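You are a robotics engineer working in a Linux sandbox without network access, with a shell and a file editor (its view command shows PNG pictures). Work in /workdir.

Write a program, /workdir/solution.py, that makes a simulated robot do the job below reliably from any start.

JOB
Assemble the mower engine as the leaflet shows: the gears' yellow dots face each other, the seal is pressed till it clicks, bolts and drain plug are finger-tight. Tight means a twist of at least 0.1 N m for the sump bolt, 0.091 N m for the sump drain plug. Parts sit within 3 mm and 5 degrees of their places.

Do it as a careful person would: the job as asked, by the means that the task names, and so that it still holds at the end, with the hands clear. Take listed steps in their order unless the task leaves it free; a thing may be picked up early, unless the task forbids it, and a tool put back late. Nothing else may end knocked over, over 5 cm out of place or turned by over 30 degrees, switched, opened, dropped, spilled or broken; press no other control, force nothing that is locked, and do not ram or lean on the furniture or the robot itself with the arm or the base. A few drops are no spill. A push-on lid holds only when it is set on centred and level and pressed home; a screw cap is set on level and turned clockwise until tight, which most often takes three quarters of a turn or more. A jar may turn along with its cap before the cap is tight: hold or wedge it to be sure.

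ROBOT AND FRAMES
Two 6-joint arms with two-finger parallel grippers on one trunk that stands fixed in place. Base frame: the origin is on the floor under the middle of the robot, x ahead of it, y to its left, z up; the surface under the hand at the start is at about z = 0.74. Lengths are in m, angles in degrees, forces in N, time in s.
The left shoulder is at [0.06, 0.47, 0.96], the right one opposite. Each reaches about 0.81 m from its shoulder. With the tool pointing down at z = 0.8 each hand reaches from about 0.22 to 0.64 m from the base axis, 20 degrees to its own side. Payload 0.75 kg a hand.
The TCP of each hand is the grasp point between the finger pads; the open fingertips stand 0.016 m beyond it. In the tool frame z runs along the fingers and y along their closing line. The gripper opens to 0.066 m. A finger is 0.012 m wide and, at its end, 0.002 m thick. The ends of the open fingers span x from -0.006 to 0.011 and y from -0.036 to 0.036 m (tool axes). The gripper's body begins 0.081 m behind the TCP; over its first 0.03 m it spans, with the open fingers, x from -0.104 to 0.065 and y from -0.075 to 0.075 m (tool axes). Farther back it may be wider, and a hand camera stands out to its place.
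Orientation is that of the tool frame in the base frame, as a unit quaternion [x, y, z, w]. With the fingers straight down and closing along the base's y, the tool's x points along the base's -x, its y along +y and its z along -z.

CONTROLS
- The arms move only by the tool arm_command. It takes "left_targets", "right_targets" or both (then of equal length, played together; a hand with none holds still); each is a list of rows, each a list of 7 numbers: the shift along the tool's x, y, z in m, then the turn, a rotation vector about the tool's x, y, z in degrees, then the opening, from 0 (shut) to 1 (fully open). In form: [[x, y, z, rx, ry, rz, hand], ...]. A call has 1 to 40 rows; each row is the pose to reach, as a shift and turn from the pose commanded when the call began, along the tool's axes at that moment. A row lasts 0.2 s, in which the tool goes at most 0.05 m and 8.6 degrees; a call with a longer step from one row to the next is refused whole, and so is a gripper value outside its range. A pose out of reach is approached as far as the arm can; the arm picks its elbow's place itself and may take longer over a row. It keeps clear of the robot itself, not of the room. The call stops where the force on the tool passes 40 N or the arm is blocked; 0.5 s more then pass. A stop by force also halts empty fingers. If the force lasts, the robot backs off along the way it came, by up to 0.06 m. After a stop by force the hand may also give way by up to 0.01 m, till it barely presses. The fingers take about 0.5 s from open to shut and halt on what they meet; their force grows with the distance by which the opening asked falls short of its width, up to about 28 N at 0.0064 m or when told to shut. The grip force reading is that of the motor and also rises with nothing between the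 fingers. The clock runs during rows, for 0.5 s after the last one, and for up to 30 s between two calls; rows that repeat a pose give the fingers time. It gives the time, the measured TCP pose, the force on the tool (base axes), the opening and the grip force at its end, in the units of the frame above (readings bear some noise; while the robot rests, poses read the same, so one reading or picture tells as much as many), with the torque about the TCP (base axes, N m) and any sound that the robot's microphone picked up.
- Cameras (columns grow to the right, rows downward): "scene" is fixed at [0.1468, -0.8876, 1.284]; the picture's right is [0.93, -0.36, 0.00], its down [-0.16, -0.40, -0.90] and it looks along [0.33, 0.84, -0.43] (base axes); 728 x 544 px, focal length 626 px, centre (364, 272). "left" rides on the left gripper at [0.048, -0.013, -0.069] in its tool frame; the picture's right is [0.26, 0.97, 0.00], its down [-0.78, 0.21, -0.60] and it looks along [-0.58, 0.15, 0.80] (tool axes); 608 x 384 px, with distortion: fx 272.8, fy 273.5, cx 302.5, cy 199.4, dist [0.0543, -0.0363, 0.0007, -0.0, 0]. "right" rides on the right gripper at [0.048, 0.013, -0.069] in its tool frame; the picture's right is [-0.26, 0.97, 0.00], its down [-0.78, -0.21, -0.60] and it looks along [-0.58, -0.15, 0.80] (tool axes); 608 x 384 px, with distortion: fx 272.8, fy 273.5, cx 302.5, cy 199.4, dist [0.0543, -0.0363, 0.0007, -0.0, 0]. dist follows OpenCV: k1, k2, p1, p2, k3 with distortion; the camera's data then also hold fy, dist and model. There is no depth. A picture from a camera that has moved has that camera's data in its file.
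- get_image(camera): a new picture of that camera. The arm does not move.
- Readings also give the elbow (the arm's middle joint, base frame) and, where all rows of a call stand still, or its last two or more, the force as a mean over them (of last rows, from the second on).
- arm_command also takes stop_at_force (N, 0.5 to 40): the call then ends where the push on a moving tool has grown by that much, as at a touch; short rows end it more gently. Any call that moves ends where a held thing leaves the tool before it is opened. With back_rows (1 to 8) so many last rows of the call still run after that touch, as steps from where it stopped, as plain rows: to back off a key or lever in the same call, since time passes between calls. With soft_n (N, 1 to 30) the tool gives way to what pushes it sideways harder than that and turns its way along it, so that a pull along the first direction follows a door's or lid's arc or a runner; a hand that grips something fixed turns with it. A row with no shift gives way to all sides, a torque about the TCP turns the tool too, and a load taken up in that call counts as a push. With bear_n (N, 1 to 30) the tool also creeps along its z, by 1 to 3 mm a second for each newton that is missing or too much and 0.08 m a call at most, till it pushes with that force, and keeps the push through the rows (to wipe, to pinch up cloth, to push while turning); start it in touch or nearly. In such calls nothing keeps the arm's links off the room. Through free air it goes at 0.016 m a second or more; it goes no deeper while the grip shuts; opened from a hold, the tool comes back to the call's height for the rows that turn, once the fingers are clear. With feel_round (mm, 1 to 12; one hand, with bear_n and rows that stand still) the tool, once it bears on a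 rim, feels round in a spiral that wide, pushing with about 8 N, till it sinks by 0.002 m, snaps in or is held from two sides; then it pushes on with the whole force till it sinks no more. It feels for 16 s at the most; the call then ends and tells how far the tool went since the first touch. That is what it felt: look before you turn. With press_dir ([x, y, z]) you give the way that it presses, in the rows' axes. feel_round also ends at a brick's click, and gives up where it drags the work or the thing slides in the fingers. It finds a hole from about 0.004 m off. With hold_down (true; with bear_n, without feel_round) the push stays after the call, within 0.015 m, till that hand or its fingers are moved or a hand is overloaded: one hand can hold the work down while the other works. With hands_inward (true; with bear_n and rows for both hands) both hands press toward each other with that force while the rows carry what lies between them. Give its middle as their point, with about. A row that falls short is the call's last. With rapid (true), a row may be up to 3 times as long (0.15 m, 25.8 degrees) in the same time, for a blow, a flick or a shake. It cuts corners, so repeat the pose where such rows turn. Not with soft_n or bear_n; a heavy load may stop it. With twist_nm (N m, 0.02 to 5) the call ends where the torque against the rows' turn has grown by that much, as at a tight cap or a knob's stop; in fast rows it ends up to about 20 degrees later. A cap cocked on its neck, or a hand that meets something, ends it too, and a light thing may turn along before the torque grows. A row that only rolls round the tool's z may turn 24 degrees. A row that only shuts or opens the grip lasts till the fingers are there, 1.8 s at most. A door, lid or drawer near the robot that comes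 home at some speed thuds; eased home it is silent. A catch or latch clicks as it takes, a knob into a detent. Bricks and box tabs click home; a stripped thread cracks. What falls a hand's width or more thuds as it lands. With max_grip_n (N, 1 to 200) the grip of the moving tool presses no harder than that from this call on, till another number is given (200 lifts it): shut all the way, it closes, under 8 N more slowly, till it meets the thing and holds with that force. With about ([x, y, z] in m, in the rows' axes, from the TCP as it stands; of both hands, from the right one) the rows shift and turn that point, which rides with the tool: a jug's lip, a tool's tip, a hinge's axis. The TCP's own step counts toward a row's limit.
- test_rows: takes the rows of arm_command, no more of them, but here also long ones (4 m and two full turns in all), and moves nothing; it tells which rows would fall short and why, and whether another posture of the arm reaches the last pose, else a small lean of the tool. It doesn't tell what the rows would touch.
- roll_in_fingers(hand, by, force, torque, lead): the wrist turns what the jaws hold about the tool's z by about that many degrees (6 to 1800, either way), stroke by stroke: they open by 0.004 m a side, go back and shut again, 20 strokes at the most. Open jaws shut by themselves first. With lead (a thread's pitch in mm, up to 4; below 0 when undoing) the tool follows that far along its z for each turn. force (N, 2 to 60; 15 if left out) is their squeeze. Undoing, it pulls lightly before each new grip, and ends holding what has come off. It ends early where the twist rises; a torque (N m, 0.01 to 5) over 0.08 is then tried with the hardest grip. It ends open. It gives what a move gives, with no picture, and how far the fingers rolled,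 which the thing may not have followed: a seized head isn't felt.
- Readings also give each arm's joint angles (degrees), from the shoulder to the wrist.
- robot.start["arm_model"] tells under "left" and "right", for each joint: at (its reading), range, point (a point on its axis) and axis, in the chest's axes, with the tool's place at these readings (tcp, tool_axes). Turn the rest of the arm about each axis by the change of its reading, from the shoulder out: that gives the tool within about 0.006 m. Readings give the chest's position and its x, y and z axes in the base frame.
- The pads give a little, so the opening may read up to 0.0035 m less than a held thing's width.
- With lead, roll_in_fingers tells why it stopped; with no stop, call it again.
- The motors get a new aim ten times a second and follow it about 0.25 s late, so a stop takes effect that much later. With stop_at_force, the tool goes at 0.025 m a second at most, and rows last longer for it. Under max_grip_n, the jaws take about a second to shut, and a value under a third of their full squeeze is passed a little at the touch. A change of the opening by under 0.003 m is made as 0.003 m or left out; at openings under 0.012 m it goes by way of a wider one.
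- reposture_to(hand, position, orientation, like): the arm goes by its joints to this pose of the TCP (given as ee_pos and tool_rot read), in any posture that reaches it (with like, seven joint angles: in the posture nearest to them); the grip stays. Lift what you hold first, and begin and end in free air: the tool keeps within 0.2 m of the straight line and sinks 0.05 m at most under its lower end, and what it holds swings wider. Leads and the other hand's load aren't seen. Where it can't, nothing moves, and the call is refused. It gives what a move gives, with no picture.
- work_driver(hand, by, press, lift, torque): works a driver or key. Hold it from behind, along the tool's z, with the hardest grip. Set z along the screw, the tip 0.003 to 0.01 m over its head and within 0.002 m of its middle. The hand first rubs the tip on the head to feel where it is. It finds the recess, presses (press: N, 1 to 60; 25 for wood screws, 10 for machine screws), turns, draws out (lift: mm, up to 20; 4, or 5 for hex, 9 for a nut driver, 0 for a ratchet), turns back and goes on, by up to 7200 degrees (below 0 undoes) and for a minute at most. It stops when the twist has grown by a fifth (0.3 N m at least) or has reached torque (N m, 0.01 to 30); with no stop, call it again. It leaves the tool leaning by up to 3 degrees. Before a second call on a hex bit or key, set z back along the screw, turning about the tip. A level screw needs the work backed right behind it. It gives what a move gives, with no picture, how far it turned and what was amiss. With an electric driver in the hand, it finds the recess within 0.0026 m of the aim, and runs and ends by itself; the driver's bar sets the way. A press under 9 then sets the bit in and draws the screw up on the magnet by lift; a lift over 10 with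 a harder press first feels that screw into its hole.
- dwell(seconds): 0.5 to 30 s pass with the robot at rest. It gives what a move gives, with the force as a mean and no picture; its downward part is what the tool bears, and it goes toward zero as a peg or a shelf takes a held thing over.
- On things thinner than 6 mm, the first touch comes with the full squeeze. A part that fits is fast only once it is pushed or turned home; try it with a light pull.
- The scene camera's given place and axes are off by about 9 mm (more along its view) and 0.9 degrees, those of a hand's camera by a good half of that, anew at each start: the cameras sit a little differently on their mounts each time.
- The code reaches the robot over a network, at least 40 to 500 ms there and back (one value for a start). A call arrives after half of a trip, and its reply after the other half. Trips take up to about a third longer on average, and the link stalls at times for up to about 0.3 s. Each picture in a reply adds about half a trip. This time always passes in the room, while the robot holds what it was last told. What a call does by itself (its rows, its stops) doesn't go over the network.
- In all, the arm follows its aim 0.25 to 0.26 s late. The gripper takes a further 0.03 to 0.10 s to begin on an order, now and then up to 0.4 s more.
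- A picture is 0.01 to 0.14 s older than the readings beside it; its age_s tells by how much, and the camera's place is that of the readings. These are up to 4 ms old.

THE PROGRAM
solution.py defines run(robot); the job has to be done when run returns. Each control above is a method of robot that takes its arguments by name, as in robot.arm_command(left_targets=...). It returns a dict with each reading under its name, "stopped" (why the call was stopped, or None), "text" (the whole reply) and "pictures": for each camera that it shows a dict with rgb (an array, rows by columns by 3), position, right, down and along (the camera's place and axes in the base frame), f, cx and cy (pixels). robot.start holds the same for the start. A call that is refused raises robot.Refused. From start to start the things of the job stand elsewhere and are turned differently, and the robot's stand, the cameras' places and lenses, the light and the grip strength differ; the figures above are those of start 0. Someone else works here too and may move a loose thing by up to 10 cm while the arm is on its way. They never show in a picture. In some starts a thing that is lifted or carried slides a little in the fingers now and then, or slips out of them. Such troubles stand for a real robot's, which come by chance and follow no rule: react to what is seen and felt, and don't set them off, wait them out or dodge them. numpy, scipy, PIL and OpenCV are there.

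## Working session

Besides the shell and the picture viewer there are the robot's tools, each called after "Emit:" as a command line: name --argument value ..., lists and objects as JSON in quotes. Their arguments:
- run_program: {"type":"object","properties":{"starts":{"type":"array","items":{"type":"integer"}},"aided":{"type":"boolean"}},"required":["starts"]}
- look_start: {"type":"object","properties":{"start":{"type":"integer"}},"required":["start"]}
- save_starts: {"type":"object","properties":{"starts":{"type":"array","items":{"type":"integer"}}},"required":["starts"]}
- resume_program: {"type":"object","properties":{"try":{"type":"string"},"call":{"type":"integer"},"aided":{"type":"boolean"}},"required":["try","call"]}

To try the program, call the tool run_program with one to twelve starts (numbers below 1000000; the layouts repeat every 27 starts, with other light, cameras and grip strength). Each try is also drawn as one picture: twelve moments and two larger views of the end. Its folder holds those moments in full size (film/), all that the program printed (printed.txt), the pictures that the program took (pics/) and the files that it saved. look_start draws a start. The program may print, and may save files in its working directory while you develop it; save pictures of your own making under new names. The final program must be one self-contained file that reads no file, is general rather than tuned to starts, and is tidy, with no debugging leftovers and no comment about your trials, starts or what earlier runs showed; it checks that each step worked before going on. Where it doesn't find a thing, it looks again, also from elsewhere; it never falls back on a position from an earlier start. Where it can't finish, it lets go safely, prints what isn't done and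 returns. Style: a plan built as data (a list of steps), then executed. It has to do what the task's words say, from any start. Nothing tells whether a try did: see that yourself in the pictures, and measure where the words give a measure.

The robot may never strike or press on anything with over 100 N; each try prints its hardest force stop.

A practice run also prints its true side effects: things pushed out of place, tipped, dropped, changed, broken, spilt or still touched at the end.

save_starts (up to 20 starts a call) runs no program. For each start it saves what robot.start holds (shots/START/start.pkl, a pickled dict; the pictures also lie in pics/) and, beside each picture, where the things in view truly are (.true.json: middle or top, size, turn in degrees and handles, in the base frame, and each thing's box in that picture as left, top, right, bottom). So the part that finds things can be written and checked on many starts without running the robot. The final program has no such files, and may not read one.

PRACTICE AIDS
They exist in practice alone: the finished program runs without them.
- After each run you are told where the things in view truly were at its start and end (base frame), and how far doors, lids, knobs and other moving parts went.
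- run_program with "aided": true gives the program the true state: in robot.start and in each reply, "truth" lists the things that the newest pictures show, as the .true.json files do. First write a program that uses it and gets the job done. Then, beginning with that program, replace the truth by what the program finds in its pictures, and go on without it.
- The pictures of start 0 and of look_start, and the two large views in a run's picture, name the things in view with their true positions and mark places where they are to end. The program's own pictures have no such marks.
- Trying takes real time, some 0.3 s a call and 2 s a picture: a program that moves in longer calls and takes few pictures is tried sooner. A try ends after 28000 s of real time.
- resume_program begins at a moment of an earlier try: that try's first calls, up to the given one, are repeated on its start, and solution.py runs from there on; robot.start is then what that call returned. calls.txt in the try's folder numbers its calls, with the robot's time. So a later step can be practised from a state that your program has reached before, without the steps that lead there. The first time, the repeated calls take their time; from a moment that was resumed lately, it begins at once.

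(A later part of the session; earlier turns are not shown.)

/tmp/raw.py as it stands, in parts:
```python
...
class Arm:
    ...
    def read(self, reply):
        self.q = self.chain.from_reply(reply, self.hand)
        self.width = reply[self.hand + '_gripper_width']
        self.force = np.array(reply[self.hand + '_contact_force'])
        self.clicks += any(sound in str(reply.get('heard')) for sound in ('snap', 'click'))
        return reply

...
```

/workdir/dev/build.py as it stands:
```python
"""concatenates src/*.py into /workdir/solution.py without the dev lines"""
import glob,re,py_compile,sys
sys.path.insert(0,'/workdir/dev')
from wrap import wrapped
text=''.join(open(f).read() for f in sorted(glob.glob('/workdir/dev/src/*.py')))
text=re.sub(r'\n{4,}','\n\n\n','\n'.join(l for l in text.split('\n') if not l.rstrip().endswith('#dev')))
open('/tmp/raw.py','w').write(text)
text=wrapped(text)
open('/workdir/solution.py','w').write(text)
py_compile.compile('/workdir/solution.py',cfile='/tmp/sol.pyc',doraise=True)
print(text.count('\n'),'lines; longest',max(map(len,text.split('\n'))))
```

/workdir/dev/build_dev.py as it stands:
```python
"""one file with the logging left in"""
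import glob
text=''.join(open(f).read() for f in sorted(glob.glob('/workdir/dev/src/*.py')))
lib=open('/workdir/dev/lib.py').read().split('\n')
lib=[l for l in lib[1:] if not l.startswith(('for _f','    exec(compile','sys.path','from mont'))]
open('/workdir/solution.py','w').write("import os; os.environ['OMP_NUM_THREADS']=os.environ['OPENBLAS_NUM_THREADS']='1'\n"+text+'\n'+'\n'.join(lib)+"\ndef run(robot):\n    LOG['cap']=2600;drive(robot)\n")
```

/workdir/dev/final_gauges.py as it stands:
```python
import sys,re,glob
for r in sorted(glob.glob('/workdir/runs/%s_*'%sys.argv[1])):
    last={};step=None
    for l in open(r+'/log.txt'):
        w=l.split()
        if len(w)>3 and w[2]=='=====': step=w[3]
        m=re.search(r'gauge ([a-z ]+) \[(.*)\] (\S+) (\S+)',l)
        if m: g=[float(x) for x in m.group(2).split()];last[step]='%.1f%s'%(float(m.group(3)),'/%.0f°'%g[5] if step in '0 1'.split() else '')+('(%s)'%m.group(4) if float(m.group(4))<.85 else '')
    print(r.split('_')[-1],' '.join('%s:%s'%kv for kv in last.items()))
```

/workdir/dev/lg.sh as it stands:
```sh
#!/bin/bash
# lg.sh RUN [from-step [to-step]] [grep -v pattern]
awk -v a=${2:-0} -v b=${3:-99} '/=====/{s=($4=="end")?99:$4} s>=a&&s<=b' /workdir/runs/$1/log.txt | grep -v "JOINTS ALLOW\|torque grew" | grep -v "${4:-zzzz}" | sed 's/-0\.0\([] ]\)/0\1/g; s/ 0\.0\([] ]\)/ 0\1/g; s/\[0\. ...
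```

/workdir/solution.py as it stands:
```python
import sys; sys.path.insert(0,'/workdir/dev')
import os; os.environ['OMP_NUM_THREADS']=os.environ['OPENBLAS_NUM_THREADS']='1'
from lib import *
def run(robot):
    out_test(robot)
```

Emit:
run_program --starts '[700034]'

```text
start 700034: the program ran to its end; ended at 195 s after 93 calls; force stops 0; side effects: none; picture: runs/078_start700034/film.png
truly, at the start (base frame, m): timing gear middle [0.601, -0.142, 0.747], turned 157.0 degrees; camshaft middle [0.554, -0.473, 0.778], turned -76.0 degrees; governor gear middle [0.366, -0.385, 0.749], turned 124.0 degrees; governor sleeve middle [0.312, -0.197, 0.749], turned 48.0 degrees; thrust washer middle [0.36, -0.204, 0.741], turned -53.0 degrees; ball bearing middle [0.326, -0.278, 0.746], turned -65.0 degrees; dowel pin middle [0.531, -0.162, 0.75], turned -13.0 degrees; dowel pin middle [0.451, -0.398, 0.754], turned 94.0 degrees; sump gasket middle [0.414, 0.235, 0.755], turned -125.0 degrees; sump cover middle [0.679, 0.283, 0.76], turned 149.0 degrees; drive pulley middle [0.453, -0.512, 0.751], turned -22.0 degrees; oil seal middle [0.674, -0.373, 0.744], turned 150.0 degrees; sump drain plug middle [0.654, -0.406, 0.75], turned 56.0 degrees; sump bolt middle [0.345, -0.137, 0.746], turned 154.0 degrees; sump bolt middle [0.316, 0.055, 0.747], turned -68.0 degrees; sump bolt middle [0.442, -0.22, 0.747], turned -92.0 degrees
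truly, at the end (base frame, m): timing gear middle [0.601, -0.142, 0.747], turned 157.0 degrees; camshaft middle [0.554, -0.473, 0.778], turned -76.0 degrees; governor gear middle [0.366, -0.385, 0.749], turned 124.0 degrees; governor sleeve middle [0.312, -0.197, 0.749], turned 48.0 degrees; thrust washer middle [0.36, -0.204, 0.741], turned -53.0 degrees; ball bearing middle [0.326, -0.278, 0.746], turned -65.0 degrees; dowel pin middle [0.531, -0.162, 0.75], turned -13.0 degrees; dowel pin middle [0.451, -0.398, 0.754], turned 94.0 degrees; sump gasket middle [0.414, 0.235, 0.755], turned -125.0 degrees; sump cover middle [0.679, 0.283, 0.76], turned 149.0 degrees; drive pulley middle [0.453, -0.512, 0.751], turned -22.0 degrees; oil seal middle [0.674, -0.373, 0.744], turned 150.0 degrees; sump drain plug middle [0.638, -0.416, 0.75], turned 37.0 degrees; sump bolt middle [0.345, -0.137, 0.746], turned 154.0 degrees; sump bolt middle [0.316, 0.055, 0.747], turned -68.0 degrees; sump bolt middle [0.442, -0.22, 0.747], turned -92.0 degrees
```

```bash
cd /workdir; cut -c1-150 runs/078_start700034/log.txt | head -50
```

```text
  76   144 ready 22 (plug 0.86 104.82)
  76   144 ===== 0 test
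  76   144 pick plug right 12.83 H(11.2,0,0) 7.36
  79   180 recognise plug [-0.4 -0.0 -0.1 -0.3 -0.5 0.4] 1.09 #1
  86   187 at grip [0.9 0.1 0.4 0.1 0.3 0.1]
  87   187 recognise plug [0.4 -0.2 0.2 0.3 0.5 -0.6] 1.00 #2
  88   189 shut 16.90 30.50 [-0.2 0.0 0.8 24.1 -0.2 -4.2]
  89   192 STOPPED stopped in row 6 (right hand): the held thing left the tool; the commanded pose is now the measured one
  90   192 slid? 0.14 0.70 [-5.6 -0.7 -5.3 -1.1 -16.4 0.3]
  90   192 measure plug [-5.6 -0.7 -5.3 -1.1 -16.4 0.3] 0.70 0.00 #3
  93   194 slid? 0.20 0.56 [-6.8 -0.7 -5.0 -1.0 -14.6 0.3]
  93   194 measure plug [-6.8 -0.7 -5.0 -1.0 -14.6 0.3] 0.56 0.00 #4
  93   194 FAIL Traceback (most recent call last):
  File "/workdir/dev/lib.py", line 169, in out_test
    else: S.fetch(PLAN[14])
          ~~~~~~~^^^^^^^^^^
  File "/workdir/dev/src/j_shop.py", line 594, in fetch
    self.take(routes.thing, pick)
    ~~~~~~~~~^^^^^^^^^^^^^^^^^^^^
  File "/workdir/dev/src/j_shop.py", line 408, in take
    self.load.check(self.others(thing))
    ~~~~~~~~~~~~~~~^^^^^^^^^^^^^^^^^^^^
  File "/workdir/dev/src/j_shop.py", line 113, in check
    raise Trouble('the %s is not in the fingers' % self.thing.kind)
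lib.Trouble: the plug is not in the fingers

  93   194 ===== end
```

```bash
cd /workdir/dev; python build.py | tail -3; cp ../solution.py /tmp/tidy_079.py; python build_dev.py; rm -rf src_079; cp -r src src_079; python -c "import ast;ast.parse(open('/workdir/solution.py').read())"; tail -3 ../solution.py
```

```text
2784 lines; longest 120

def run(robot):
    LOG['cap']=2600;drive(robot)
```

Emit:
run_program --starts '[700034,544061,506032,652532,267083,554883,287377,74668]'

```text
start 700034: the program ran to its end; ended at 3031 s after 1654 calls; force stops 0; side effects: none; picture: runs/079_start700034/film.png
truly, at the start (base frame, m): timing gear middle [0.601, -0.142, 0.747], turned 157.0 degrees; camshaft middle [0.554, -0.473, 0.778], turned -76.0 degrees; governor gear middle [0.366, -0.385, 0.749], turned 124.0 degrees; governor sleeve middle [0.312, -0.197, 0.749], turned 48.0 degrees; thrust washer middle [0.36, -0.204, 0.741], turned -53.0 degrees; ball bearing middle [0.326, -0.278, 0.746], turned -65.0 degrees; dowel pin middle [0.531, -0.162, 0.75], turned -13.0 degrees; dowel pin middle [0.451, -0.398, 0.754], turned 94.0 degrees; sump gasket middle [0.414, 0.235, 0.755], turned -125.0 degrees; sump cover middle [0.679, 0.283, 0.76], turned 149.0 degrees; drive pulley middle [0.453, -0.512, 0.751], turned -22.0 degrees; oil seal middle [0.674, -0.373, 0.744], turned 150.0 degrees; sump drain plug middle [0.654, -0.406, 0.75], turned 56.0 degrees; sump bolt middle [0.345, -0.137, 0.746], turned 154.0 degrees; sump bolt middle [0.316, 0.055, 0.747], turned -68.0 degrees; sump bolt middle [0.442, -0.22, 0.747], turned -92.0 degrees
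truly, at the end (base frame, m): governor gear middle [0.409, -0.062, 0.812], turned -84.0 degrees; sump gasket middle [0.447, -0.035, 0.813], turned -90.0 degrees; sump cover middle [0.447, -0.036, 0.834], turned -90.0 degrees; drive pulley middle [0.445, -0.015, 0.871], turned 38.0 degrees; sump drain plug middle [0.399, -0.035, 0.846], turned 94.0 degrees; sump bolt middle [0.398, 0.022, 0.825], turned -112.0 degrees; sump bolt middle [0.497, 0.013, 0.825], turned 110.0 degrees; sump bolt middle [0.389, -0.095, 0.825], turned -149.0 degrees; sump bolt middle [0.507, -0.107, 0.825], turned 38.0 degrees; washer rest middle [0.447, -0.396, 0.746], turned -84.0 degrees; bolt rack middle [0.527, -0.325, 0.756], turned -90.0 degrees; gasket rest middle [0.413, 0.231, 0.747], turned -125.0 degrees
Trouble: the right arm was stopped on its way.
Trouble: the plug is not where it was.

start 544061: the program ran to its end; ended at 3162 s after 1262 calls; force stops 0; side effects: none; picture: runs/079_start544061/film.png
truly, at the start (base frame, m): timing gear middle [0.311, 0.13, 0.747], turned -68.0 degrees; camshaft middle [0.583, 0.076, 0.778], turned 155.0 degrees; governor gear middle [0.367, -0.202, 0.749], turned 39.0 degrees; governor sleeve middle [0.727, -0.228, 0.749], turned -6.0 degrees; thrust washer middle [0.438, -0.04, 0.753], turned -51.0 degrees; ball bearing middle [0.433, -0.035, 0.746], turned -90.0 degrees; dowel pin middle [0.491, 0.028, 0.75], turned 140.0 degrees; dowel pin middle [0.397, 0.029, 0.75], turned 97.0 degrees; sump gasket middle [0.401, 0.445, 0.755], turned -124.0 degrees; sump cover middle [0.667, 0.471, 0.76], turned 136.0 degrees; drive pulley middle [0.37, -0.023, 0.751], turned 1.0 degrees; oil seal middle [0.346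, -0.093, 0.744], turned -24.0 degrees; sump drain plug middle [0.622, -0.157, 0.75], turned -25.0 degrees; sump bolt middle [0.632, -0.029, 0.747], turned 27.0 degrees; sump bolt middle [0.412, -0.111, 0.746], turned -147.0 degrees; sump bolt middle [0.302, 0.023, 0.747], turned 21.0 degrees
truly, at the end (base frame, m): sump gasket middle [0.446, 0.165, 0.813], turned -90.0 degrees; sump cover middle [0.447, 0.165, 0.834], turned -90.0 degrees; drive pulley middle [0.445, 0.185, 0.871], turned 21.0 degrees; sump drain plug middle [0.399, 0.165, 0.846], turned 165.0 degrees; sump bolt middle [0.389, 0.105, 0.825], turned -88.0 degrees; sump bolt middle [0.398, 0.222, 0.825], turned 83.0 degrees; sump bolt middle [0.497, 0.213, 0.825], turned 131.0 degrees; sump bolt middle [0.507, 0.094, 0.825], turned -137.0 degrees; gasket rest middle [0.399, 0.441, 0.747], turned -124.0 degrees; washer rest middle [0.435, -0.235, 0.746], turned -90.0 degrees

start 506032: the program ran to its end; ended at 3380 s after 1516 calls; force stops 0; side effects: none; picture: runs/079_start506032/film.png
truly, at the start (base frame, m): timing gear middle [0.325, -0.293, 0.747], turned -128.0 degrees; camshaft middle [0.623, -0.592, 0.778], turned -3.0 degrees; governor gear middle [0.371, -0.577, 0.749], turned -101.0 degrees; governor sleeve middle [0.3, -0.145, 0.749], turned 148.0 degrees; thrust washer middle [0.397, -0.336, 0.741], turned -47.0 degrees; ball bearing middle [0.308, -0.052, 0.746], turned 20.0 degrees; dowel pin middle [0.297, -0.381, 0.75], turned -100.0 degrees; dowel pin middle [0.591, -0.355, 0.75], turned 145.0 degrees; sump gasket middle [0.436, 0.102, 0.755], turned -68.0 degrees; sump cover middle [0.684, 0.167, 0.76], turned 147.0 degrees; drive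 pulley middle [0.34, -0.482, 0.751], turned 123.0 degrees; oil seal middle [0.519, -0.6, 0.744], turned 164.0 degrees; sump drain plug middle [0.557, -0.225, 0.75], turned -18.0 degrees; sump bolt middle [0.655, -0.499, 0.746], turned -18.0 degrees; sump bolt middle [0.404, -0.401, 0.746], turned 145.0 degrees; sump bolt middle [0.481, -0.281, 0.747], turned -14.0 degrees
truly, at the end (base frame, m): sump gasket middle [0.447, -0.135, 0.813], turned -90.0 degrees; sump cover middle [0.447, -0.135, 0.834], turned -90.0 degrees; drive pulley middle [0.445, -0.115, 0.871], turned -172.0 degrees; oil seal middle [0.445, -0.115, 0.852], turned -144.0 degrees; sump drain plug middle [0.399, -0.135, 0.846], turned -67.0 degrees; sump bolt middle [0.497, -0.087, 0.825], turned 144.0 degrees; sump bolt middle [0.507, -0.207, 0.825], turned -120.0 degrees; sump bolt middle [0.389, -0.195, 0.825], turned -98.0 degrees; sump bolt middle [0.399, -0.078, 0.825], turned 127.0 degrees; washer rest middle [0.435, -0.535, 0.746], turned -90.0 degrees; bolt rack middle [0.527, -0.425, 0.756], turned -90.0 degrees
Trouble: the left arm is held up.

start 652532: the program ran to its end; ended at 2334 s after 1251 calls; force stops 0; side effects: none; picture: runs/079_start652532/film.png
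truly, at the start (base frame, m): timing gear middle [0.272, -0.09, 0.747], turned -15.0 degrees; camshaft middle [0.477, -0.47, 0.783], turned -40.0 degrees; governor gear middle [0.292, -0.501, 0.749], turned 76.0 degrees; governor sleeve middle [0.571, -0.349, 0.749], turned -157.0 degrees; thrust washer middle [0.279, -0.436, 0.741], turned -63.0 degrees; ball bearing middle [0.379, -0.546, 0.746], turned 10.0 degrees; dowel pin middle [0.573, -0.206, 0.75], turned 107.0 degrees; dowel pin middle [0.563, -0.295, 0.75], turned -83.0 degrees; sump gasket middle [0.408, 0.134, 0.755], turned -88.0 degrees; sump cover middle [0.61, 0.227, 0.76], turned -175.0 degrees; drive pulley middle [0.365, -0.363, 0.751], turned 29.0 degrees; oil seal middle [0.562, -0.246, 0.744], turned -90.0 degrees; sump drain plug middle [0.361, -0.213, 0.75], turned 142.0 degrees; sump bolt middle [0.507, -0.13, 0.746], turned 40.0 degrees; sump bolt middle [0.662, -0.421, 0.747], turned 144.0 degrees; sump bolt middle [0.275, -0.326, 0.747], turned -32.0 degrees
truly, at the end (base frame, m): governor gear middle [0.359, -0.113, 0.812], turned -25.0 degrees; sump gasket middle [0.397, -0.086, 0.813], turned -90.0 degrees; sump cover middle [0.397, -0.085, 0.834], turned -90.0 degrees; drive pulley middle [0.395, -0.065, 0.871], turned 59.0 degrees; sump drain plug middle [0.349, -0.085, 0.846], turned 5.0 degrees; sump bolt middle [0.349, -0.028, 0.825], turned -83.0 degrees; sump bolt middle [0.339, -0.145, 0.825], turned -152.0 degrees; sump bolt middle [0.447, -0.037, 0.825], turned 164.0 degrees; washer rest middle [0.385, -0.485, 0.746], turned -90.0 degrees; bolt rack middle [0.477, -0.375, 0.756], turned -90.0 degrees
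Trouble: the plug is not where it was.

start 267083: the program ran to its end; ended at 2626 s after 1322 calls; force stops 0; side effects: none; picture: runs/079_start267083/film.png
truly, at the start (base frame, m): timing gear middle [0.613, -0.134, 0.747], turned 131.0 degrees; camshaft middle [0.552, -0.387, 0.778], turned -34.0 degrees; governor gear middle [0.315, -0.203, 0.749], turned -171.0 degrees; governor sleeve middle [0.412, -0.411, 0.749], turned 35.0 degrees; thrust washer middle [0.411, -0.085, 0.741], turned 68.0 degrees; ball bearing middle [0.318, -0.022, 0.746], turned 30.0 degrees; dowel pin middle [0.44, -0.228, 0.75], turned -159.0 degrees; dowel pin middle [0.733, -0.239, 0.75], turned -43.0 degrees; sump gasket middle [0.424, 0.287, 0.755], turned -86.0 degrees; sump cover middle [0.65, 0.352, 0.76], turned -95.0 degrees; drive pulley middle [0.387, -0.217, 0.751], turned 176.0 degrees; oil seal middle [0.429, -0.282, 0.744], turned -165.0 degrees; sump drain plug middle [0.423, -0.148, 0.75], turned -72.0 degrees; sump bolt middle [0.494, -0.058, 0.746], turned -156.0 degrees; sump bolt middle [0.315, -0.132, 0.746], turned -101.0 degrees; sump bolt middle [0.35, -0.325, 0.747], turned 100.0 degrees
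truly, at the end (base frame, m): sump gasket middle [0.447, 0.065, 0.813], turned -90.0 degrees; sump cover middle [0.447, 0.064, 0.834], turned -90.0 degrees; drive pulley middle [0.445, 0.085, 0.871], turned 88.0 degrees; sump drain plug middle [0.399, 0.065, 0.846], turned 82.0 degrees; sump bolt middle [0.497, 0.113, 0.825], turned 101.0 degrees; sump bolt middle [0.507, -0.007, 0.825], turned -176.0 degrees; sump bolt middle [0.399, 0.122, 0.825], turned -150.0 degrees; sump bolt middle [0.389, 0.005, 0.825], turned -136.0 degrees; washer rest middle [0.435, -0.335, 0.746], turned -90.0 degrees; gasket rest middle [0.425, 0.282, 0.747], turned -86.0 degrees

start 554883: the program ran to its end; ended at 2026 s after 1255 calls; force stops 0; side effects: none; picture: runs/079_start554883/film.png
truly, at the start (base frame, m): timing gear middle [0.278, -0.077, 0.747], turned 128.0 degrees; camshaft middle [0.482, -0.058, 0.778], turned 109.0 degrees; governor gear middle [0.384, -0.101, 0.749], turned -48.0 degrees; governor sleeve middle [0.339, -0.381, 0.749], turned 82.0 degrees; thrust washer middle [0.352, -0.274, 0.741], turned 156.0 degrees; ball bearing middle [0.264, 0.163, 0.746], turned -12.0 degrees; dowel pin middle [0.531, -0.411, 0.75], turned -6.0 degrees; dowel pin middle [0.573, -0.027, 0.75], turned 175.0 degrees; sump gasket middle [0.377, 0.357, 0.755], turned -62.0 degrees; sump cover middle [0.604, 0.337, 0.76], turned -173.0 degrees; drive pulley middle [0.29, -0.349, 0.751], turned 88.0 degrees; oil seal middle [0.703, -0.325, 0.744], turned 109.0 degrees; sump drain plug middle [0.48, -0.41, 0.75], turned 68.0 degrees; sump bolt middle [0.359, -0.421, 0.746], turned -147.0 degrees; sump bolt middle [0.485, -0.364, 0.746],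 turned -140.0 degrees; sump bolt middle [0.263, -0.151, 0.747], turned -120.0 degrees
truly, at the end (base frame, m): sump gasket middle [0.396, 0.065, 0.813], turned -90.0 degrees; sump cover middle [0.397, 0.065, 0.834], turned -90.0 degrees; drive pulley middle [0.395, 0.085, 0.871], turned -41.0 degrees; oil seal middle [0.395, 0.085, 0.853], turned 157.0 degrees; sump drain plug middle [0.349, 0.065, 0.846], turned -166.0 degrees; sump bolt middle [0.348, 0.122, 0.825], turned -92.0 degrees; sump bolt middle [0.339, 0.005, 0.825], turned -20.0 degrees; sump bolt middle [0.457, -0.007, 0.825], turned -157.0 degrees; sump bolt middle [0.447, 0.113, 0.825], turned 89.0 degrees; gasket rest middle [0.38, 0.354, 0.747], turned -62.0 degrees; washer rest middle [0.385, -0.335, 0.746], turned -90.0 degrees; bolt rack middle [0.477, -0.225, 0.756], turned -90.0 degrees

start 287377: the program ran to its end; ended at 2240 s after 1264 calls; force stops 0; side effects: none; picture: runs/079_start287377/film.png
truly, at the start (base frame, m): timing gear middle [0.362, -0.029, 0.747], turned -113.0 degrees; camshaft middle [0.477, -0.22, 0.783], turned -40.0 degrees; governor gear middle [0.548, 0.049, 0.749], turned -18.0 degrees; governor sleeve middle [0.304, 0.008, 0.749], turned -176.0 degrees; thrust washer middle [0.278, -0.04, 0.741], turned 5.0 degrees; ball bearing middle [0.272, -0.111, 0.746], turned -4.0 degrees; dowel pin middle [0.399, -0.159, 0.75], turned -112.0 degrees; dowel pin middle [0.347, -0.281, 0.75], turned -114.0 degrees; sump gasket middle [0.358, 0.464, 0.755], turned -104.0 degrees; sump cover middle [0.579, 0.442, 0.76], turned 17.0 degrees; drive pulley middle [0.316, -0.212, 0.751], turned -150.0 degrees; oil seal middle [0.476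, 0.038, 0.744], turned -161.0 degrees; sump drain plug middle [0.289, 0.136, 0.75], turned -58.0 degrees; sump bolt middle [0.361, -0.1, 0.746], turned -148.0 degrees; sump bolt middle [0.462, 0.305, 0.747], turned -17.0 degrees; sump bolt middle [0.422, -0.012, 0.747], turned -116.0 degrees
truly, at the end (base frame, m): sump gasket middle [0.397, 0.165, 0.813], turned -90.0 degrees; sump cover middle [0.397, 0.164, 0.834], turned -90.0 degrees; drive pulley middle [0.395, 0.185, 0.871], turned -159.0 degrees; oil seal middle [0.395, 0.185, 0.853], turned 88.0 degrees; sump drain plug middle [0.349, 0.165, 0.846], turned 29.0 degrees; sump bolt middle [0.349, 0.222, 0.825], turned 76.0 degrees; sump bolt middle [0.457, 0.093, 0.825], turned -163.0 degrees; sump bolt middle [0.447, 0.213, 0.825], turned 144.0 degrees; sump bolt middle [0.339, 0.105, 0.825], turned -172.0 degrees; gasket rest middle [0.357, 0.46, 0.747], turned -104.0 degrees; washer rest middle [0.385, -0.235, 0.746], turned -90.0 degrees

start 74668: the program ran to its end; ended at 2654 s after 1463 calls; force stops 0; side effects: none; picture: runs/079_start74668/film.png
truly, at the start (base frame, m): timing gear middle [0.356, -0.068, 0.747], turned -91.0 degrees; camshaft middle [0.636, -0.264, 0.778], turned 152.0 degrees; governor gear middle [0.46, -0.356, 0.749], turned 14.0 degrees; governor sleeve middle [0.325, -0.381, 0.749], turned 155.0 degrees; thrust washer middle [0.378, -0.148, 0.741], turned -40.0 degrees; ball bearing middle [0.589, 0.002, 0.746], turned 58.0 degrees; dowel pin middle [0.305, 0.178, 0.75], turned -106.0 degrees; dowel pin middle [0.306, -0.012, 0.75], turned 57.0 degrees; sump gasket middle [0.393, 0.336, 0.755], turned -74.0 degrees; sump cover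 middle [0.645, 0.458, 0.76], turned 118.0 degrees; drive pulley middle [0.348, -0.319, 0.751], turned 129.0 degrees; oil seal middle [0.308, -0.239, 0.744], turned -111.0 degrees; sump drain plug middle [0.31, -0.124, 0.75], turned -112.0 degrees; sump bolt middle [0.446, -0.021, 0.746], turned -175.0 degrees; sump bolt middle [0.323, 0.081, 0.746], turned -143.0 degrees; sump bolt middle [0.465, -0.182, 0.747], turned -123.0 degrees
truly, at the end (base frame, m): sump gasket middle [0.447, 0.115, 0.813], turned -90.0 degrees; sump cover middle [0.447, 0.115, 0.834], turned -90.0 degrees; drive pulley middle [0.445, 0.135, 0.871], turned -66.0 degrees; sump drain plug middle [0.399, 0.115, 0.846], turned -152.0 degrees; sump bolt middle [0.497, 0.163, 0.825], turned 66.0 degrees; sump bolt middle [0.398, 0.172, 0.825], turned 159.0 degrees; sump bolt middle [0.389, 0.055, 0.825], turned 128.0 degrees; gasket rest middle [0.395, 0.332, 0.747], turned -74.0 degrees; washer rest middle [0.435, -0.285, 0.746], turned -90.0 degrees
```

```bash
cd /workdir; cp /tmp/tidy_079.py solution.py; python dev/final_gauges.py 079 | cut -c1-220; grep -c "FAIL" runs/079_*/log.txt; grep "TROUBLE\|STOPPED\|AGAIN\|draw out" runs/079_*/log.txt | cut -c1-170; for r in runs/079_*; do grep "===== 16" $r/log.txt; done; free -m; ps aux --sort=-%cpu | head -4 | cut -c1-160
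```

```text
start267083 0:1.5/-0° 1:-0.4/-0° 2:0.1 3:0.7 4:1.7 5:0.9 6:-0.2 7:-0.1 8:-0.4 9:0.2 10:0.5 11:-0.1 12:-0.6 13:-0.1 14:1.9 15:0.9 16:-0.1
start287377 0:1.2/0° 1:-0.6/1° 2:0.5 3:0.1 4:1.2 5:1.6 6:1.1 7:-0.1 8:-0.3 9:0.4 10:0.7 11:0.3 12:-0.1 13:0.3 14:0.4 15:0.3 16:0.3
start506032 0:-0.7/0° 1:-0.1/0° 2:-0.1 3:-0.7 4:0.3 5:0.9 6:1.5 7:1.8 8:-0.3 9:0.1 10:-0.7 11:0.4 12:0.0 13:0.1 14:1.1 15:1.2 16:-0.1
start544061 0:-0.1/-0° 1:-0.5/2° 2:0.2 3:-2.8 4:1.4 5:0.4 6:-0.2 7:-0.6 8:-1.2 9:-0.4 10:-0.4 11:-0.0 12:-1.1 13:-0.9 14:0.1 15:0.9 16:-0.5
start554883 0:-0.8/-0° 1:-0.2/-2° 2:1.4 3:-0.5 4:1.0 5:0.0 6:0.3 7:1.2 8:-0.7 9:0.2 10:-0.5 11:0.5 12:-0.5 13:0.4 14:0.8 15:2.0 16:0.4
start652532 0:0.3/-0° 1:-0.5/-0° 2:0.4 3:-1.9 4:1.4 5:1.2 6:0.9 7:-0.1 8:0.3 9:0.5 10:-0.7 11:-0.0 12:0.8 13:0.7 14:0.5 15:1.9 16:-0.1
start700034 0:0.7/-1° 1:-1.3/-0° 2:1.2 3:0.1 4:0.2 5:0.3 6:1.4 7:-0.2 8:-0.4 9:-0.1 10:0.0 11:-1.2 12:0.3 13:0.2 14:0.9 15:1.9 16:-0.1
start74668 0:-0.6/0° 1:-1.3/1° 2:0.2 3:-0.9 4:1.5 5:0.8 6:-0.9 7:0.5 8:-0.3 9:-0.3 10:-0.9 11:-0.1 12:-0.7 13:0.6 14:0.0 15:0.5 16:-0.2
runs/079_start267083/log.txt:0
runs/079_start287377/log.txt:0
runs/079_start506032/log.txt:0
runs/079_start544061/log.txt:0
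runs/079_start554883/log.txt:0
runs/079_start652532/log.txt:0
runs/079_start700034/log.txt:0
runs/079_start74668/log.txt:0
runs/079_start506032/log.txt: 700  1518 TROUBLE the left arm is held up
runs/079_start652532/log.txt: 992  1824 TROUBLE the plug is not where it was
runs/079_start700034/log.txt: 141   258 STOPPED stopped in row 6 (right hand): the held thing left the tool; the commanded pose is now the measured one
runs/079_start700034/log.txt: 141   258 TROUBLE the right arm was stopped on its way
runs/079_start700034/log.txt:1363  2530 TROUBLE the plug is not where it was
1276  2540 ===== 16 pulley real 2526 cpu 140
1204  2146 ===== 16 pulley real 2187 cpu 151
1493  3341 ===== 16 pulley real 5463 cpu 150
1227  3105 ===== 16 pulley real 3027 cpu 133
1225  1980 ===== 16 pulley real 2099 cpu 132
1222  2291 ===== 16 pulley real 2416 cpu 223
1621  2985 ===== 16 pulley real 2856 cpu 241
1402  2561 ===== 16 pulley real 2641 cpu 145
               total        used        free      shared  buff/cache   available
Mem:            3984         420        2876          13         952        3563
Swap:              0           0           0
USER       PID %CPU %MEM    VSZ   RSS TTY      STAT START   TIME COMMAND
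root      8627  0.5  0.0      0     0 ?        I    19:56   1:13 [kdamond.0]
root         1  0.5  0.3  65524 13520 ?        S<Ll 11:38   3:53 /process_api --firecracker-init --addr 0.0.0.0:2024 --max-ws-buffer-size 32768 --block-local-co
```

```bash
cd /workdir; grep "=====" runs/079_start506032/log.txt | cut -c1-80; W=150 dev/lg.sh 079_start700034 14 14 'haul\|bear \|stroke' | head -60; sed -n 1,40p solution.py; grep -n "dev\|note(\|LOG\|open(\|pickle\|truth\|start [0-9]\|trial" solution.py | cut -c1-140 | head -20; python -m pyflakes solution.py 2>&1 | head
```

```text
  76   149 ===== 0 timing gear real 353 cpu 68
 107   224 ===== 1 camshaft real 400 cpu 70
 173   331 ===== 2 governor gear real 477 cpu 73
 198   374 ===== 3 sleeve real 508 cpu 74
 221   406 ===== 4 washer real 533 cpu 76
 250   446 ===== 5 bearing real 567 cpu 78
 327   555 ===== 6 dowel real 673 cpu 81
 389   648 ===== 7 dowel real 734 cpu 84
 451   748 ===== 8 gasket real 803 cpu 87
 483   808 ===== 9 cover real 856 cpu 95
 947  2252 ===== 10 bolt real 4338 cpu 121
1039  2434 ===== 11 bolt real 4487 cpu 126
1117  2614 ===== 12 bolt real 4631 cpu 130
1262  2880 ===== 13 bolt real 4855 cpu 137
1363  3091 ===== 14 plug real 5022 cpu 144
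1440  3255 ===== 15 seal real 5394 cpu 146
1493  3341 ===== 16 pulley real 5463 cpu 150
1515  3376 ===== end
1343 ===== 14 plug real 2301 cpu 219
1343 pick plug right 16.56 H(11.2,0,0) 23.41
1346 recognise plug [-0.2 -0.2 0.1 0.1 -2.3 -0.3] 0.77 #127
1362 at grip [-1.1 -0.8 -3.1 0.5 1.0 0.1]
1363 recognise plug [0 -0.1 0 0.0 -0.5 -0.1] 0.49 #128
1363 TROUBLE the plug is not where it was
1436 found (seal [667.9 -372.8 744.2] 0.00 1.00)
1436 pick plug right 16.58 H(11.2,0,0) 24.47
1439 recognise plug [-0.5 -0.3 -0.1 0 -0.2 0] 1.02 #129
1454 at grip [-1.4 -0.1 -3.0 0 0.8 -0.1]
1455 recognise plug [0.8 0.1 0.1 0 0.5 0.3] 0.96 #130
1456 shut 14.90 29.60 [0.2 0.1 0.7 6.1 0.2 1.1]
1458 measure plug [-0.2 0 0.9 -0.7 3.0 -0.1] 1.05 14.90 #131
1461 measure plug [-0.3 -0.2 1.1 -0.7 0.7 -0.1] 1.12 14.90 #132
1463 down [0.4 0.5 0 0 0.2 -0.2]
1467 recognise plug [-0.2 -0.7 -0.1 0.6 2.5 -2.0] 1.04 #133
1467 pick plug left 3.32 H(11.2,0,0) 25.10
1471 recognise plug [0.2 0.2 -0.1 0 0.0 1.0] 1.07 #134
1476 at grip [0.4 -0.6 0 0.5 -0.5 0.3]
1477 recognise plug [0 0.2 -0.1 -0.1 -0.5 0.2] 1.06 #135
1478 shut 15.00 30.30 [0.5 0 0.4 3.3 -0.5 5.7]
1480 measure plug [-0.3 -0.1 -0.2 -0.2 -1.8 -0.1] 1.04 14.90 #136
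1483 measure plug [-0.2 0.1 0.1 -0.1 -0.5 0.1] 0.98 14.90 #137
1488 over mouth [0.1 0.9 -3.2 0.3 0.1 -0.1]
1489 dipped 0.61 [-0.2 0.2 0 0.2 -0.1 -0.2] [-0.9 1.1 2.7]
1491 pulled 0.38 [2.9 -5.4 -17.0]
1491 seated 0.19 [0.3 0 0 -0.3 0.1 40.6] [2.9 -5.4 -17.0]
1495 gauge plug [0.3 0.3 8.3 0 0 -16.1] 8.26 1.21 #138
1495 stand right 0.68 0.00
1561 gauge plug [0.2 -0.3 0.9 0 0 3.6] 0.88 1.25 #139
"""Assembles the bottom end of a mower engine as its leaflet shows.

The robot first calibrates both arms on the grain of the bench and maps the parts by fitting
edge models to its hand cameras' pictures. Then it works through PLAN. Each part is looked at
again before it is taken, measured in the fingers, set in and checked on its seat.

Lengths are in metres and angles in radians, but for the shapes, which are drawn in millimetres.
Poses are 4 x 4 matrices in the robot's base frame.
"""
import copy
import functools
import itertools
from collections import Counter, namedtuple

import cv2
import numpy as np
from scipy.spatial.transform import Rotation

MM = 1e-3
DEG = np.pi / 180
BENCH, BENCH_SIZE = 0.74, np.array([0.6, 1.0])
UP = np.array([0.0, 0.0, 1.0])


class Trouble(Exception):
    """A step did not go as it should."""


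# ---------------------------------------------------------------------------- geometry

def rot_x(a):
    c, s = np.cos(a), np.sin(a)
    return np.array([[1, 0, 0], [0, c, -s], [0, s, c]])


def rot_y(a):
    c, s = np.cos(a), np.sin(a)
    return np.array([[c, 0, s], [0, 1, 0], [-s, 0, c]])


1345:        trials = [set_on_bench(Thing(kind, pose(rotation=rot_z(turn) @ rot_y(tilt)))) for turn in turns]
1347:        for i, trial in enumerate(trials):
1348:            score = self.match(trial, cell)
1352:            trial, place = trials[which[tuple(peak)]], self.corner + peak * cell * MM
1353:            if overlap(trial.at(shifted(trial.T, [*place, 0 if kind in FIXTURES else 14 * MM])), known) < 0.3:
1354:                yield trial.at(shifted(trial.T, [*place, 0]))
python3.13: No module named pyflakes
```

```bash
cd /workdir; W=130 dev/lg.sh 079_start506032 9 9 'haul' | awk 'NR<=75 || NR%6==0' | head -135; sed -n 175,292p dev/src/c_arm.py
```

```text
483 ===== 9 cover real 856 cpu 95
483 pick cover left 26.46 H(27,0,0) 40.00
487 recognise cover [-0.2 0.1 0.2 0 0.0 0.2] 0.95 #62
498 at grip [0.6 -0.7 0 -0.1 0.3 0.1]
499 recognise cover [0.3 0.1 0.1 0 0.0 -0.3] 0.91 #63
500 shut 44.40 33.00 [-0.7 0 0.5 0.1 0.2 0.1]
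583 slid? 0.60 0.95 [1.2 0.3 0.8 -0.5 -2.5 -0.4]
583 measure cover [1.2 0.3 0.8 -0.5 -2.5 -0.4] 0.95 44.40 #64
586 measure cover [0.2 -0.1 -0.1 0.2 0.1 -0.1] 0.96 44.40 #65
590 down [-0.6 -1.1 -1.1 -0.1 0.3 -0.3]
594 recognise cover [0.8 -0.2 0.5 0 0.0 0.6] 0.98 #66
594 pick cover left 10.97 H(27,0,0) 35.00
598 recognise cover [0.3 0.3 0.1 0 0.0 -0.3] 0.95 #67
600 at grip [-0.3 0.2 0.6 -0.2 0.2 0]
601 recognise cover [0.2 0.3 0 0 0.0 0] 0.93 #68
602 shut 44.40 33.10 [-1.3 0 -0.3 0 -0.3 0]
604 slid? 0.59 0.89 [3.4 0.1 -1.7 0 2.8 -0.3]
604 measure cover [3.4 0.1 -1.7 0 2.8 -0.3] 0.89 44.40 #69
607 measure cover [0.1 0 0 0 0.1 0] 0.91 44.40 #70
619 over mouth [0.6 -0.4 -1.9 0.3 0.1 0]
620 dipped -1.84 [0.6 -1.3 0.1 0.1 0 0.0] [-4.8 9.3 -5.7]
621 bear 2 [-0.8 1.6 2.4 0.2 0.1 -0.1] [-4.3 5.1 -4.8]
622 bear 5 [-0.9 2.8 -2.5 0.8 0.3 -0.2] [-2.3 5.5 -4.3]
623 measure cover [0 0 0 0 0 0] 0.88 44.40 #71
629 over mouth [-0.3 -0.1 -2.8 0.4 0.1 0.1]
630 dipped -5.34 [1.3 -2.6 0.4 -0.4 -0.4 0.2] [-6.7 10.5 -6.0]
631 slid? 0.58 0.92 [1.8 0.1 -1.6 -0.1 3.8 0.1]
631 measure cover [1.8 0.1 -1.6 -0.1 3.8 0.1] 0.92 44.40 #72
654 over mouth [-0.4 0.9 -2.4 -1.8 -1.4 0.1]
655 dipped 3.59 [-0.3 0.9 1.5 -1.7 -1.7 -0.2] [-3.9 8.2 -1.9]
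656 bear 2 [1.0 0.2 0.6 0.3 0.6 0.3] [6.9 -10.2 -2.5]
657 bear 2 [0.5 0.6 -3.0 0.3 0.5 0.4] [4.2 -7.6 -3.0]
658 slid? 0.39 0.98 [5.3 -0.2 -5.2 0 12.8 0.1]
658 measure cover [5.3 -0.2 -5.2 0 12.8 0.1] 0.98 44.40 #73
700 TROUBLE the left arm is held up
701 slid? 0.58 0.98 [1.6 0.1 -0.1 -0.1 -2.2 0.1]
701 measure cover [1.6 0.1 -0.1 -0.1 -2.2 0.1] 0.98 44.40 #74
770 measure cover [1.3 0.1 -1.4 0 2.3 -0.1] 0.97 44.40 #75
775 down [0.7 -0.4 -2.5 -0.1 -0.1 0.5]
850 found
850 pick cover left 12.41 H(27,0,0) 40.06
853 recognise cover [0 0 0.2 0 0.0 -0.1] 1.03 #76
857 at grip [-0.6 0.1 0.5 -0.1 0.2 -0.2]
858 recognise cover [0 0 -0.2 0 0 0] 1.01 #77
859 shut 44.40 32.70 [1.7 0 1.1 0.1 0.3 -0.1]
861 measure cover [-0.9 0.1 -1.3 -0.1 -0.1 0.1] 0.97 44.40 #78
864 measure cover [-0.7 0.1 -0.4 0.1 -1.2 -0.2] 0.97 44.40 #79
882 over mouth [0 -0.4 -1.4 -0.8 -0.2 0.1]
883 dipped -0.27 [-1.5 0 0.8 -0.7 0.1 0] [2.5 -2.3 -2.5]
884 bear 2 [-0.7 2.8 -15.8 1.9 0.6 -0.2] [9.9 -12.6 -6.1]
885 measure cover [-0.2 0 -0.1 0.1 -0.5 0] 0.99 44.40 #80
898 over mouth [-0.9 0.3 -2.3 -0.1 -0.2 0]
899 dipped -0.58 [-0.9 0 0.2 -0.2 -0.3 -0.2] [-8.0 8.7 -4.4]
900 bear 2 [0.3 2.1 -5.4 1.0 0.5 0] [6.4 -7.8 -5.2]
901 measure cover [-0.6 0.1 -0.4 0 -1.2 -0.2] 1.02 44.40 #81
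923 over mouth [-1.1 1.3 -8.8 0.7 0.3 -0.3]
924 dipped 10.54 [-1.3 1.9 1.7 1.0 0.1 -0.4] [-4.0 7.3 6.8]
925 bear 2 [0.4 -0.1 12.7 -0.3 -0.2 0.1] [3.7 -6.3 -4.9]
926 bear 5 [0.2 0.8 9.7 0.7 -1.0 0.1] [0.8 -3.6 -2.9]
927 bear 5 [0.2 0.7 9.7 0.7 -1.1 0.1] [3.9 -5.7 -1.2]
928 bear 8 [0.4 1.1 5.7 1.1 -1.3 -0.4] [1.0 -3.6 -1.0]
929 bear 8 [0.4 1.2 3.5 1.0 -1.3 -0.5] [4.1 -7.4 -0.6]
930 bear 8 [0.5 1.5 -1.2 1.1 -1.1 -0.4] [2.7 -5.2 -0.1]
931 measure cover [-0.3 -0.1 -0.3 0.3 -0.6 -0.2] 0.91 44.40 #82
932 bear 2 [0.3 1.5 2.5 0.8 -0.7 0] [-0.5 0.1 -6.1]
933 bear 2 [0.4 1.5 1.8 0.7 -0.7 0] [6.6 -8.1 -3.4]
934 bear 2 [0.4 1.7 1.6 0.7 -0.7 0] [-1.7 0.8 -5.5]
935 bear 5 [0.5 1.5 -0.5 0.6 -0.7 0] [5.9 -6.7 -2.0]
936 measure cover [-0.2 0 -0.2 0 -0.4 0] 0.94 44.40 #83
938 bear 2 [0.9 1.2 0.5 0.4 -0.3 0.1] [2.6 -2.7 -3.1]
939 bear 2 [0.9 1.2 0.2 0.4 -0.3 0.1] [4.8 -6.3 -2.6]
940 bear 5 [0.9 2.1 -1.2 0.9 -0.2 0.5] [-6.3 5.3 -2.5]
940 seated 1.08 [-1.1 -2.7 1.0 -0.9 0.2 -0.5] [-6.3 5.3 -2.5]
943 stand right 0.50 0.00
947 gauge cover [0.5 0.4 0.1 0 -0.1 0.4] 0.07 0.96 #84
    def settle(self, T, point, slack, patience):
        """Trims the pose till it is within slack of T, as seen at a point, by the joints that do it best.

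        The rows of slack weigh a nudge. As the joints come to rest by chance, the slack grows with the tries.
        """
        in_tool, extra = carry(inverse(T), point), np.zeros(6)
        for attempt in range(4 * patience):
            here = self.tool @ pose(in_tool)
            miss = slack @ gap(here, T @ pose(in_tool))
            if norm(miss) < 1 + (attempt / patience) ** 2:
                return
            J = slack @ self.chain.jacobian(self.q + self.errors[:6], here[:3, 3])
            options, stiff = [], self.chain.strain(self.q, here, self.burden) > self.STRENGTH + 0.4
            for chosen in np.array(list(itertools.product((0, 1), repeat=6)))[1:]:
                A = J * chosen
                step = np.linalg.solve(A.T @ A + np.eye(6) / (10 * DEG) ** 2, A.T @ miss)
                if step[1] >= 0 or not stiff:
                    options.append((norm(miss - A @ step) ** 2 + ((A * self.SCATTER) ** 2).sum(), step))
            goal = self.q + min(options, key=lambda option: option[0])[1]
            if not self.follow([goal], extra):
                break
            extra = 0.8 * extra + 0.35 * np.clip(goal - self.q, -0.4 * DEG, 0.4 * DEG)
        raise Trouble('the %s arm is held up' % self.hand)

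    def arc(self, q, point):
        """The nudge of a point of the tool, and the joints' turn, as the shoulder alone lifts it by a metre."""
        nudge = self.chain.jacobian(q + self.errors[:6], point)[:, 1]
        return nudge / nudge[2], SHOULDER / nudge[2]

    def poise(self, T, point, slack, height=3 * MM):
        """Settles just above a pose, on the arc along which the shoulder alone takes a point of the tool down to it."""
        q, = self.readings([T])
        nudge, turn = self.arc(q, point)
        above, upward = self.tool_pose(q + turn * height), np.eye(6)[2]
        self.glide(above, 0.03)
        self.settle(above, point + nudge[:3] * height, slack @ (np.eye(6) - np.outer(nudge - upward, upward)), 10)

    def dip(self, depth):
        """Goes down by the shoulder alone, which strays least."""
        turn = self.arc(self.q, self.tool[:3, 3])[1]
        self.follow([self.q - turn * depth * t for t in eased(6)], free=False)

    def bear(self, T, force, rows=4):
        """Leans on what the tool touches at this pose with a straight force."""
        self.resume()
        q, = self.readings([T])
        torque = self.chain.jacobian(q + self.errors[:6])[:3].T @ force
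        aim = q + self.sag(q) + self.SPRING * torque + self.PLAY * np.tanh(self.SPRING * torque / self.PLAY)
        return self.send([self.aim + (aim - self.aim) * t for t in eased(rows)] + [aim])

    def shove(self, T, most, stray=np.inf):
        """Leans on what lies under the tool, harder whenever it sinks no more, till the tool is down at this pose, strays or clicks."""
        clicks = self.clicks
        for force in range(2, most + 1, 3):
            before = np.inf
            while 0 < (height := self.tool[2, 3] - T[2, 3]) < before - 0.5 * MM:
                ran, before = self.bear(shifted(T, UP * height), -UP * force), height
                note('bear', force, gap(T, self.tool) / SCALE, self.force)  #dev
                if not ran or norm(gap(T, self.tool)[:2]) > stray or self.clicks > clicks or self.force[2] > max(most + 5, 31):
                    return

    def relax(self):
        self.bear(self.tool, np.zeros(3), 3)

    def haul(self, T):
        """Lifts a heavy load to the height of this pose and draws it in till the shoulder has strength to spare.

        Far out the shoulder only creeps, so the elbow does the lifting.
        """
        across = np.cross(UP, unit((T[:3, 3] - self.chain.shoulder) * [1, 1, 0]))
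        kept, free = np.vstack([np.r_[across, 0, 0, 0], np.eye(6)[2:]]), [0, 2, 3, 4, 5]
        for _ in range(250):
            below = T[2, 3] - self.tool[2, 3]
            if not self.strained and below < 12 * MM:
                return
            for rise in (30 * MM, 10 * MM, 0, -10 * MM):
                q, goal = self.q.copy(), shifted(T, UP * min(rise - below, 0))
                for _ in range(3):
                    q[free] += np.linalg.solve((kept @ self.chain.jacobian(q))[:, free], kept @ gap(self.tool_pose(q), goal))
                if self.chain.leeway(q) > -3 * DEG:
                    break
            aim = q + self.sag(q) - SHOULDER * 2.3 * DEG
            if not self.send([self.aim + (aim - self.aim) * t for t in eased(6)] + [aim] * 24):
                break
            note('haul', self.q / DEG, self.tool[2, 3] - T[2, 3], float(self.chain.strain(self.q, self.tool, self.burden)))  #dev
        raise Trouble('the %s arm cannot lift its load' % self.hand)

    def grip(self, opening):
        self.send([self.aim] * 3, opening)

    def pinch(self, width):
        """Shuts the fingers softly. Once they are on their way it asks for more, but too little to move them, so that the motor adds no force."""
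        for _ in range(3):
            self.grip(width + 5 * MM)
            # The fingers' zero drifts, and they go to whole millimetres.
            first, self.opening = width + MM * (self.width < width + 4.78 * MM), width + 1.7 * MM
            rows = [[0, 0, 0, 0, 0, 0.2, first / OPEN]] + [[0] * 6 + [self.opening / OPEN]] * 3
            self.reply = self.read(self.robot.arm_command(**{self.hand + '_targets': rows}))
            self.sure = self.sure and not self.reply['stopped']
            if self.width < width + 1.38 * MM:
                return

    def roll(self, angle, opening, **options):
        """Sets the fingers, then rolls them clockwise; says whether they got all the way."""
        return self.send([self.aim] * 2 + [self.aim + np.eye(6)[5] * self.side * angle], opening, **options)

    def look(self, carried=()):
        view = View(self.robot.get_image(camera=self.hand)['pictures'][self.hand])
        seen = self.chain.backward(view.T @ inverse(self.mount))
        if np.abs(seen - self.q).max() > 0.06 * DEG:
            self.q = seen
        view.arm, view.q, view.width = self, self.q.copy(), self.width
        return self.place(view, carried)

    def place(self, view, carried=()):
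        view.tool, view.T = self.tool_pose(view.q), self.camera_pose(view.q)
        view.hide([*carried, *(carry(view.tool, corners) for corners in finger_corners(view.width))])
        return view
```

```bash
cd /workdir; cmp solution.py /tmp/tidy_079.py && cp solution.py dev/tidy_079.py
```

```text
(no output)
```

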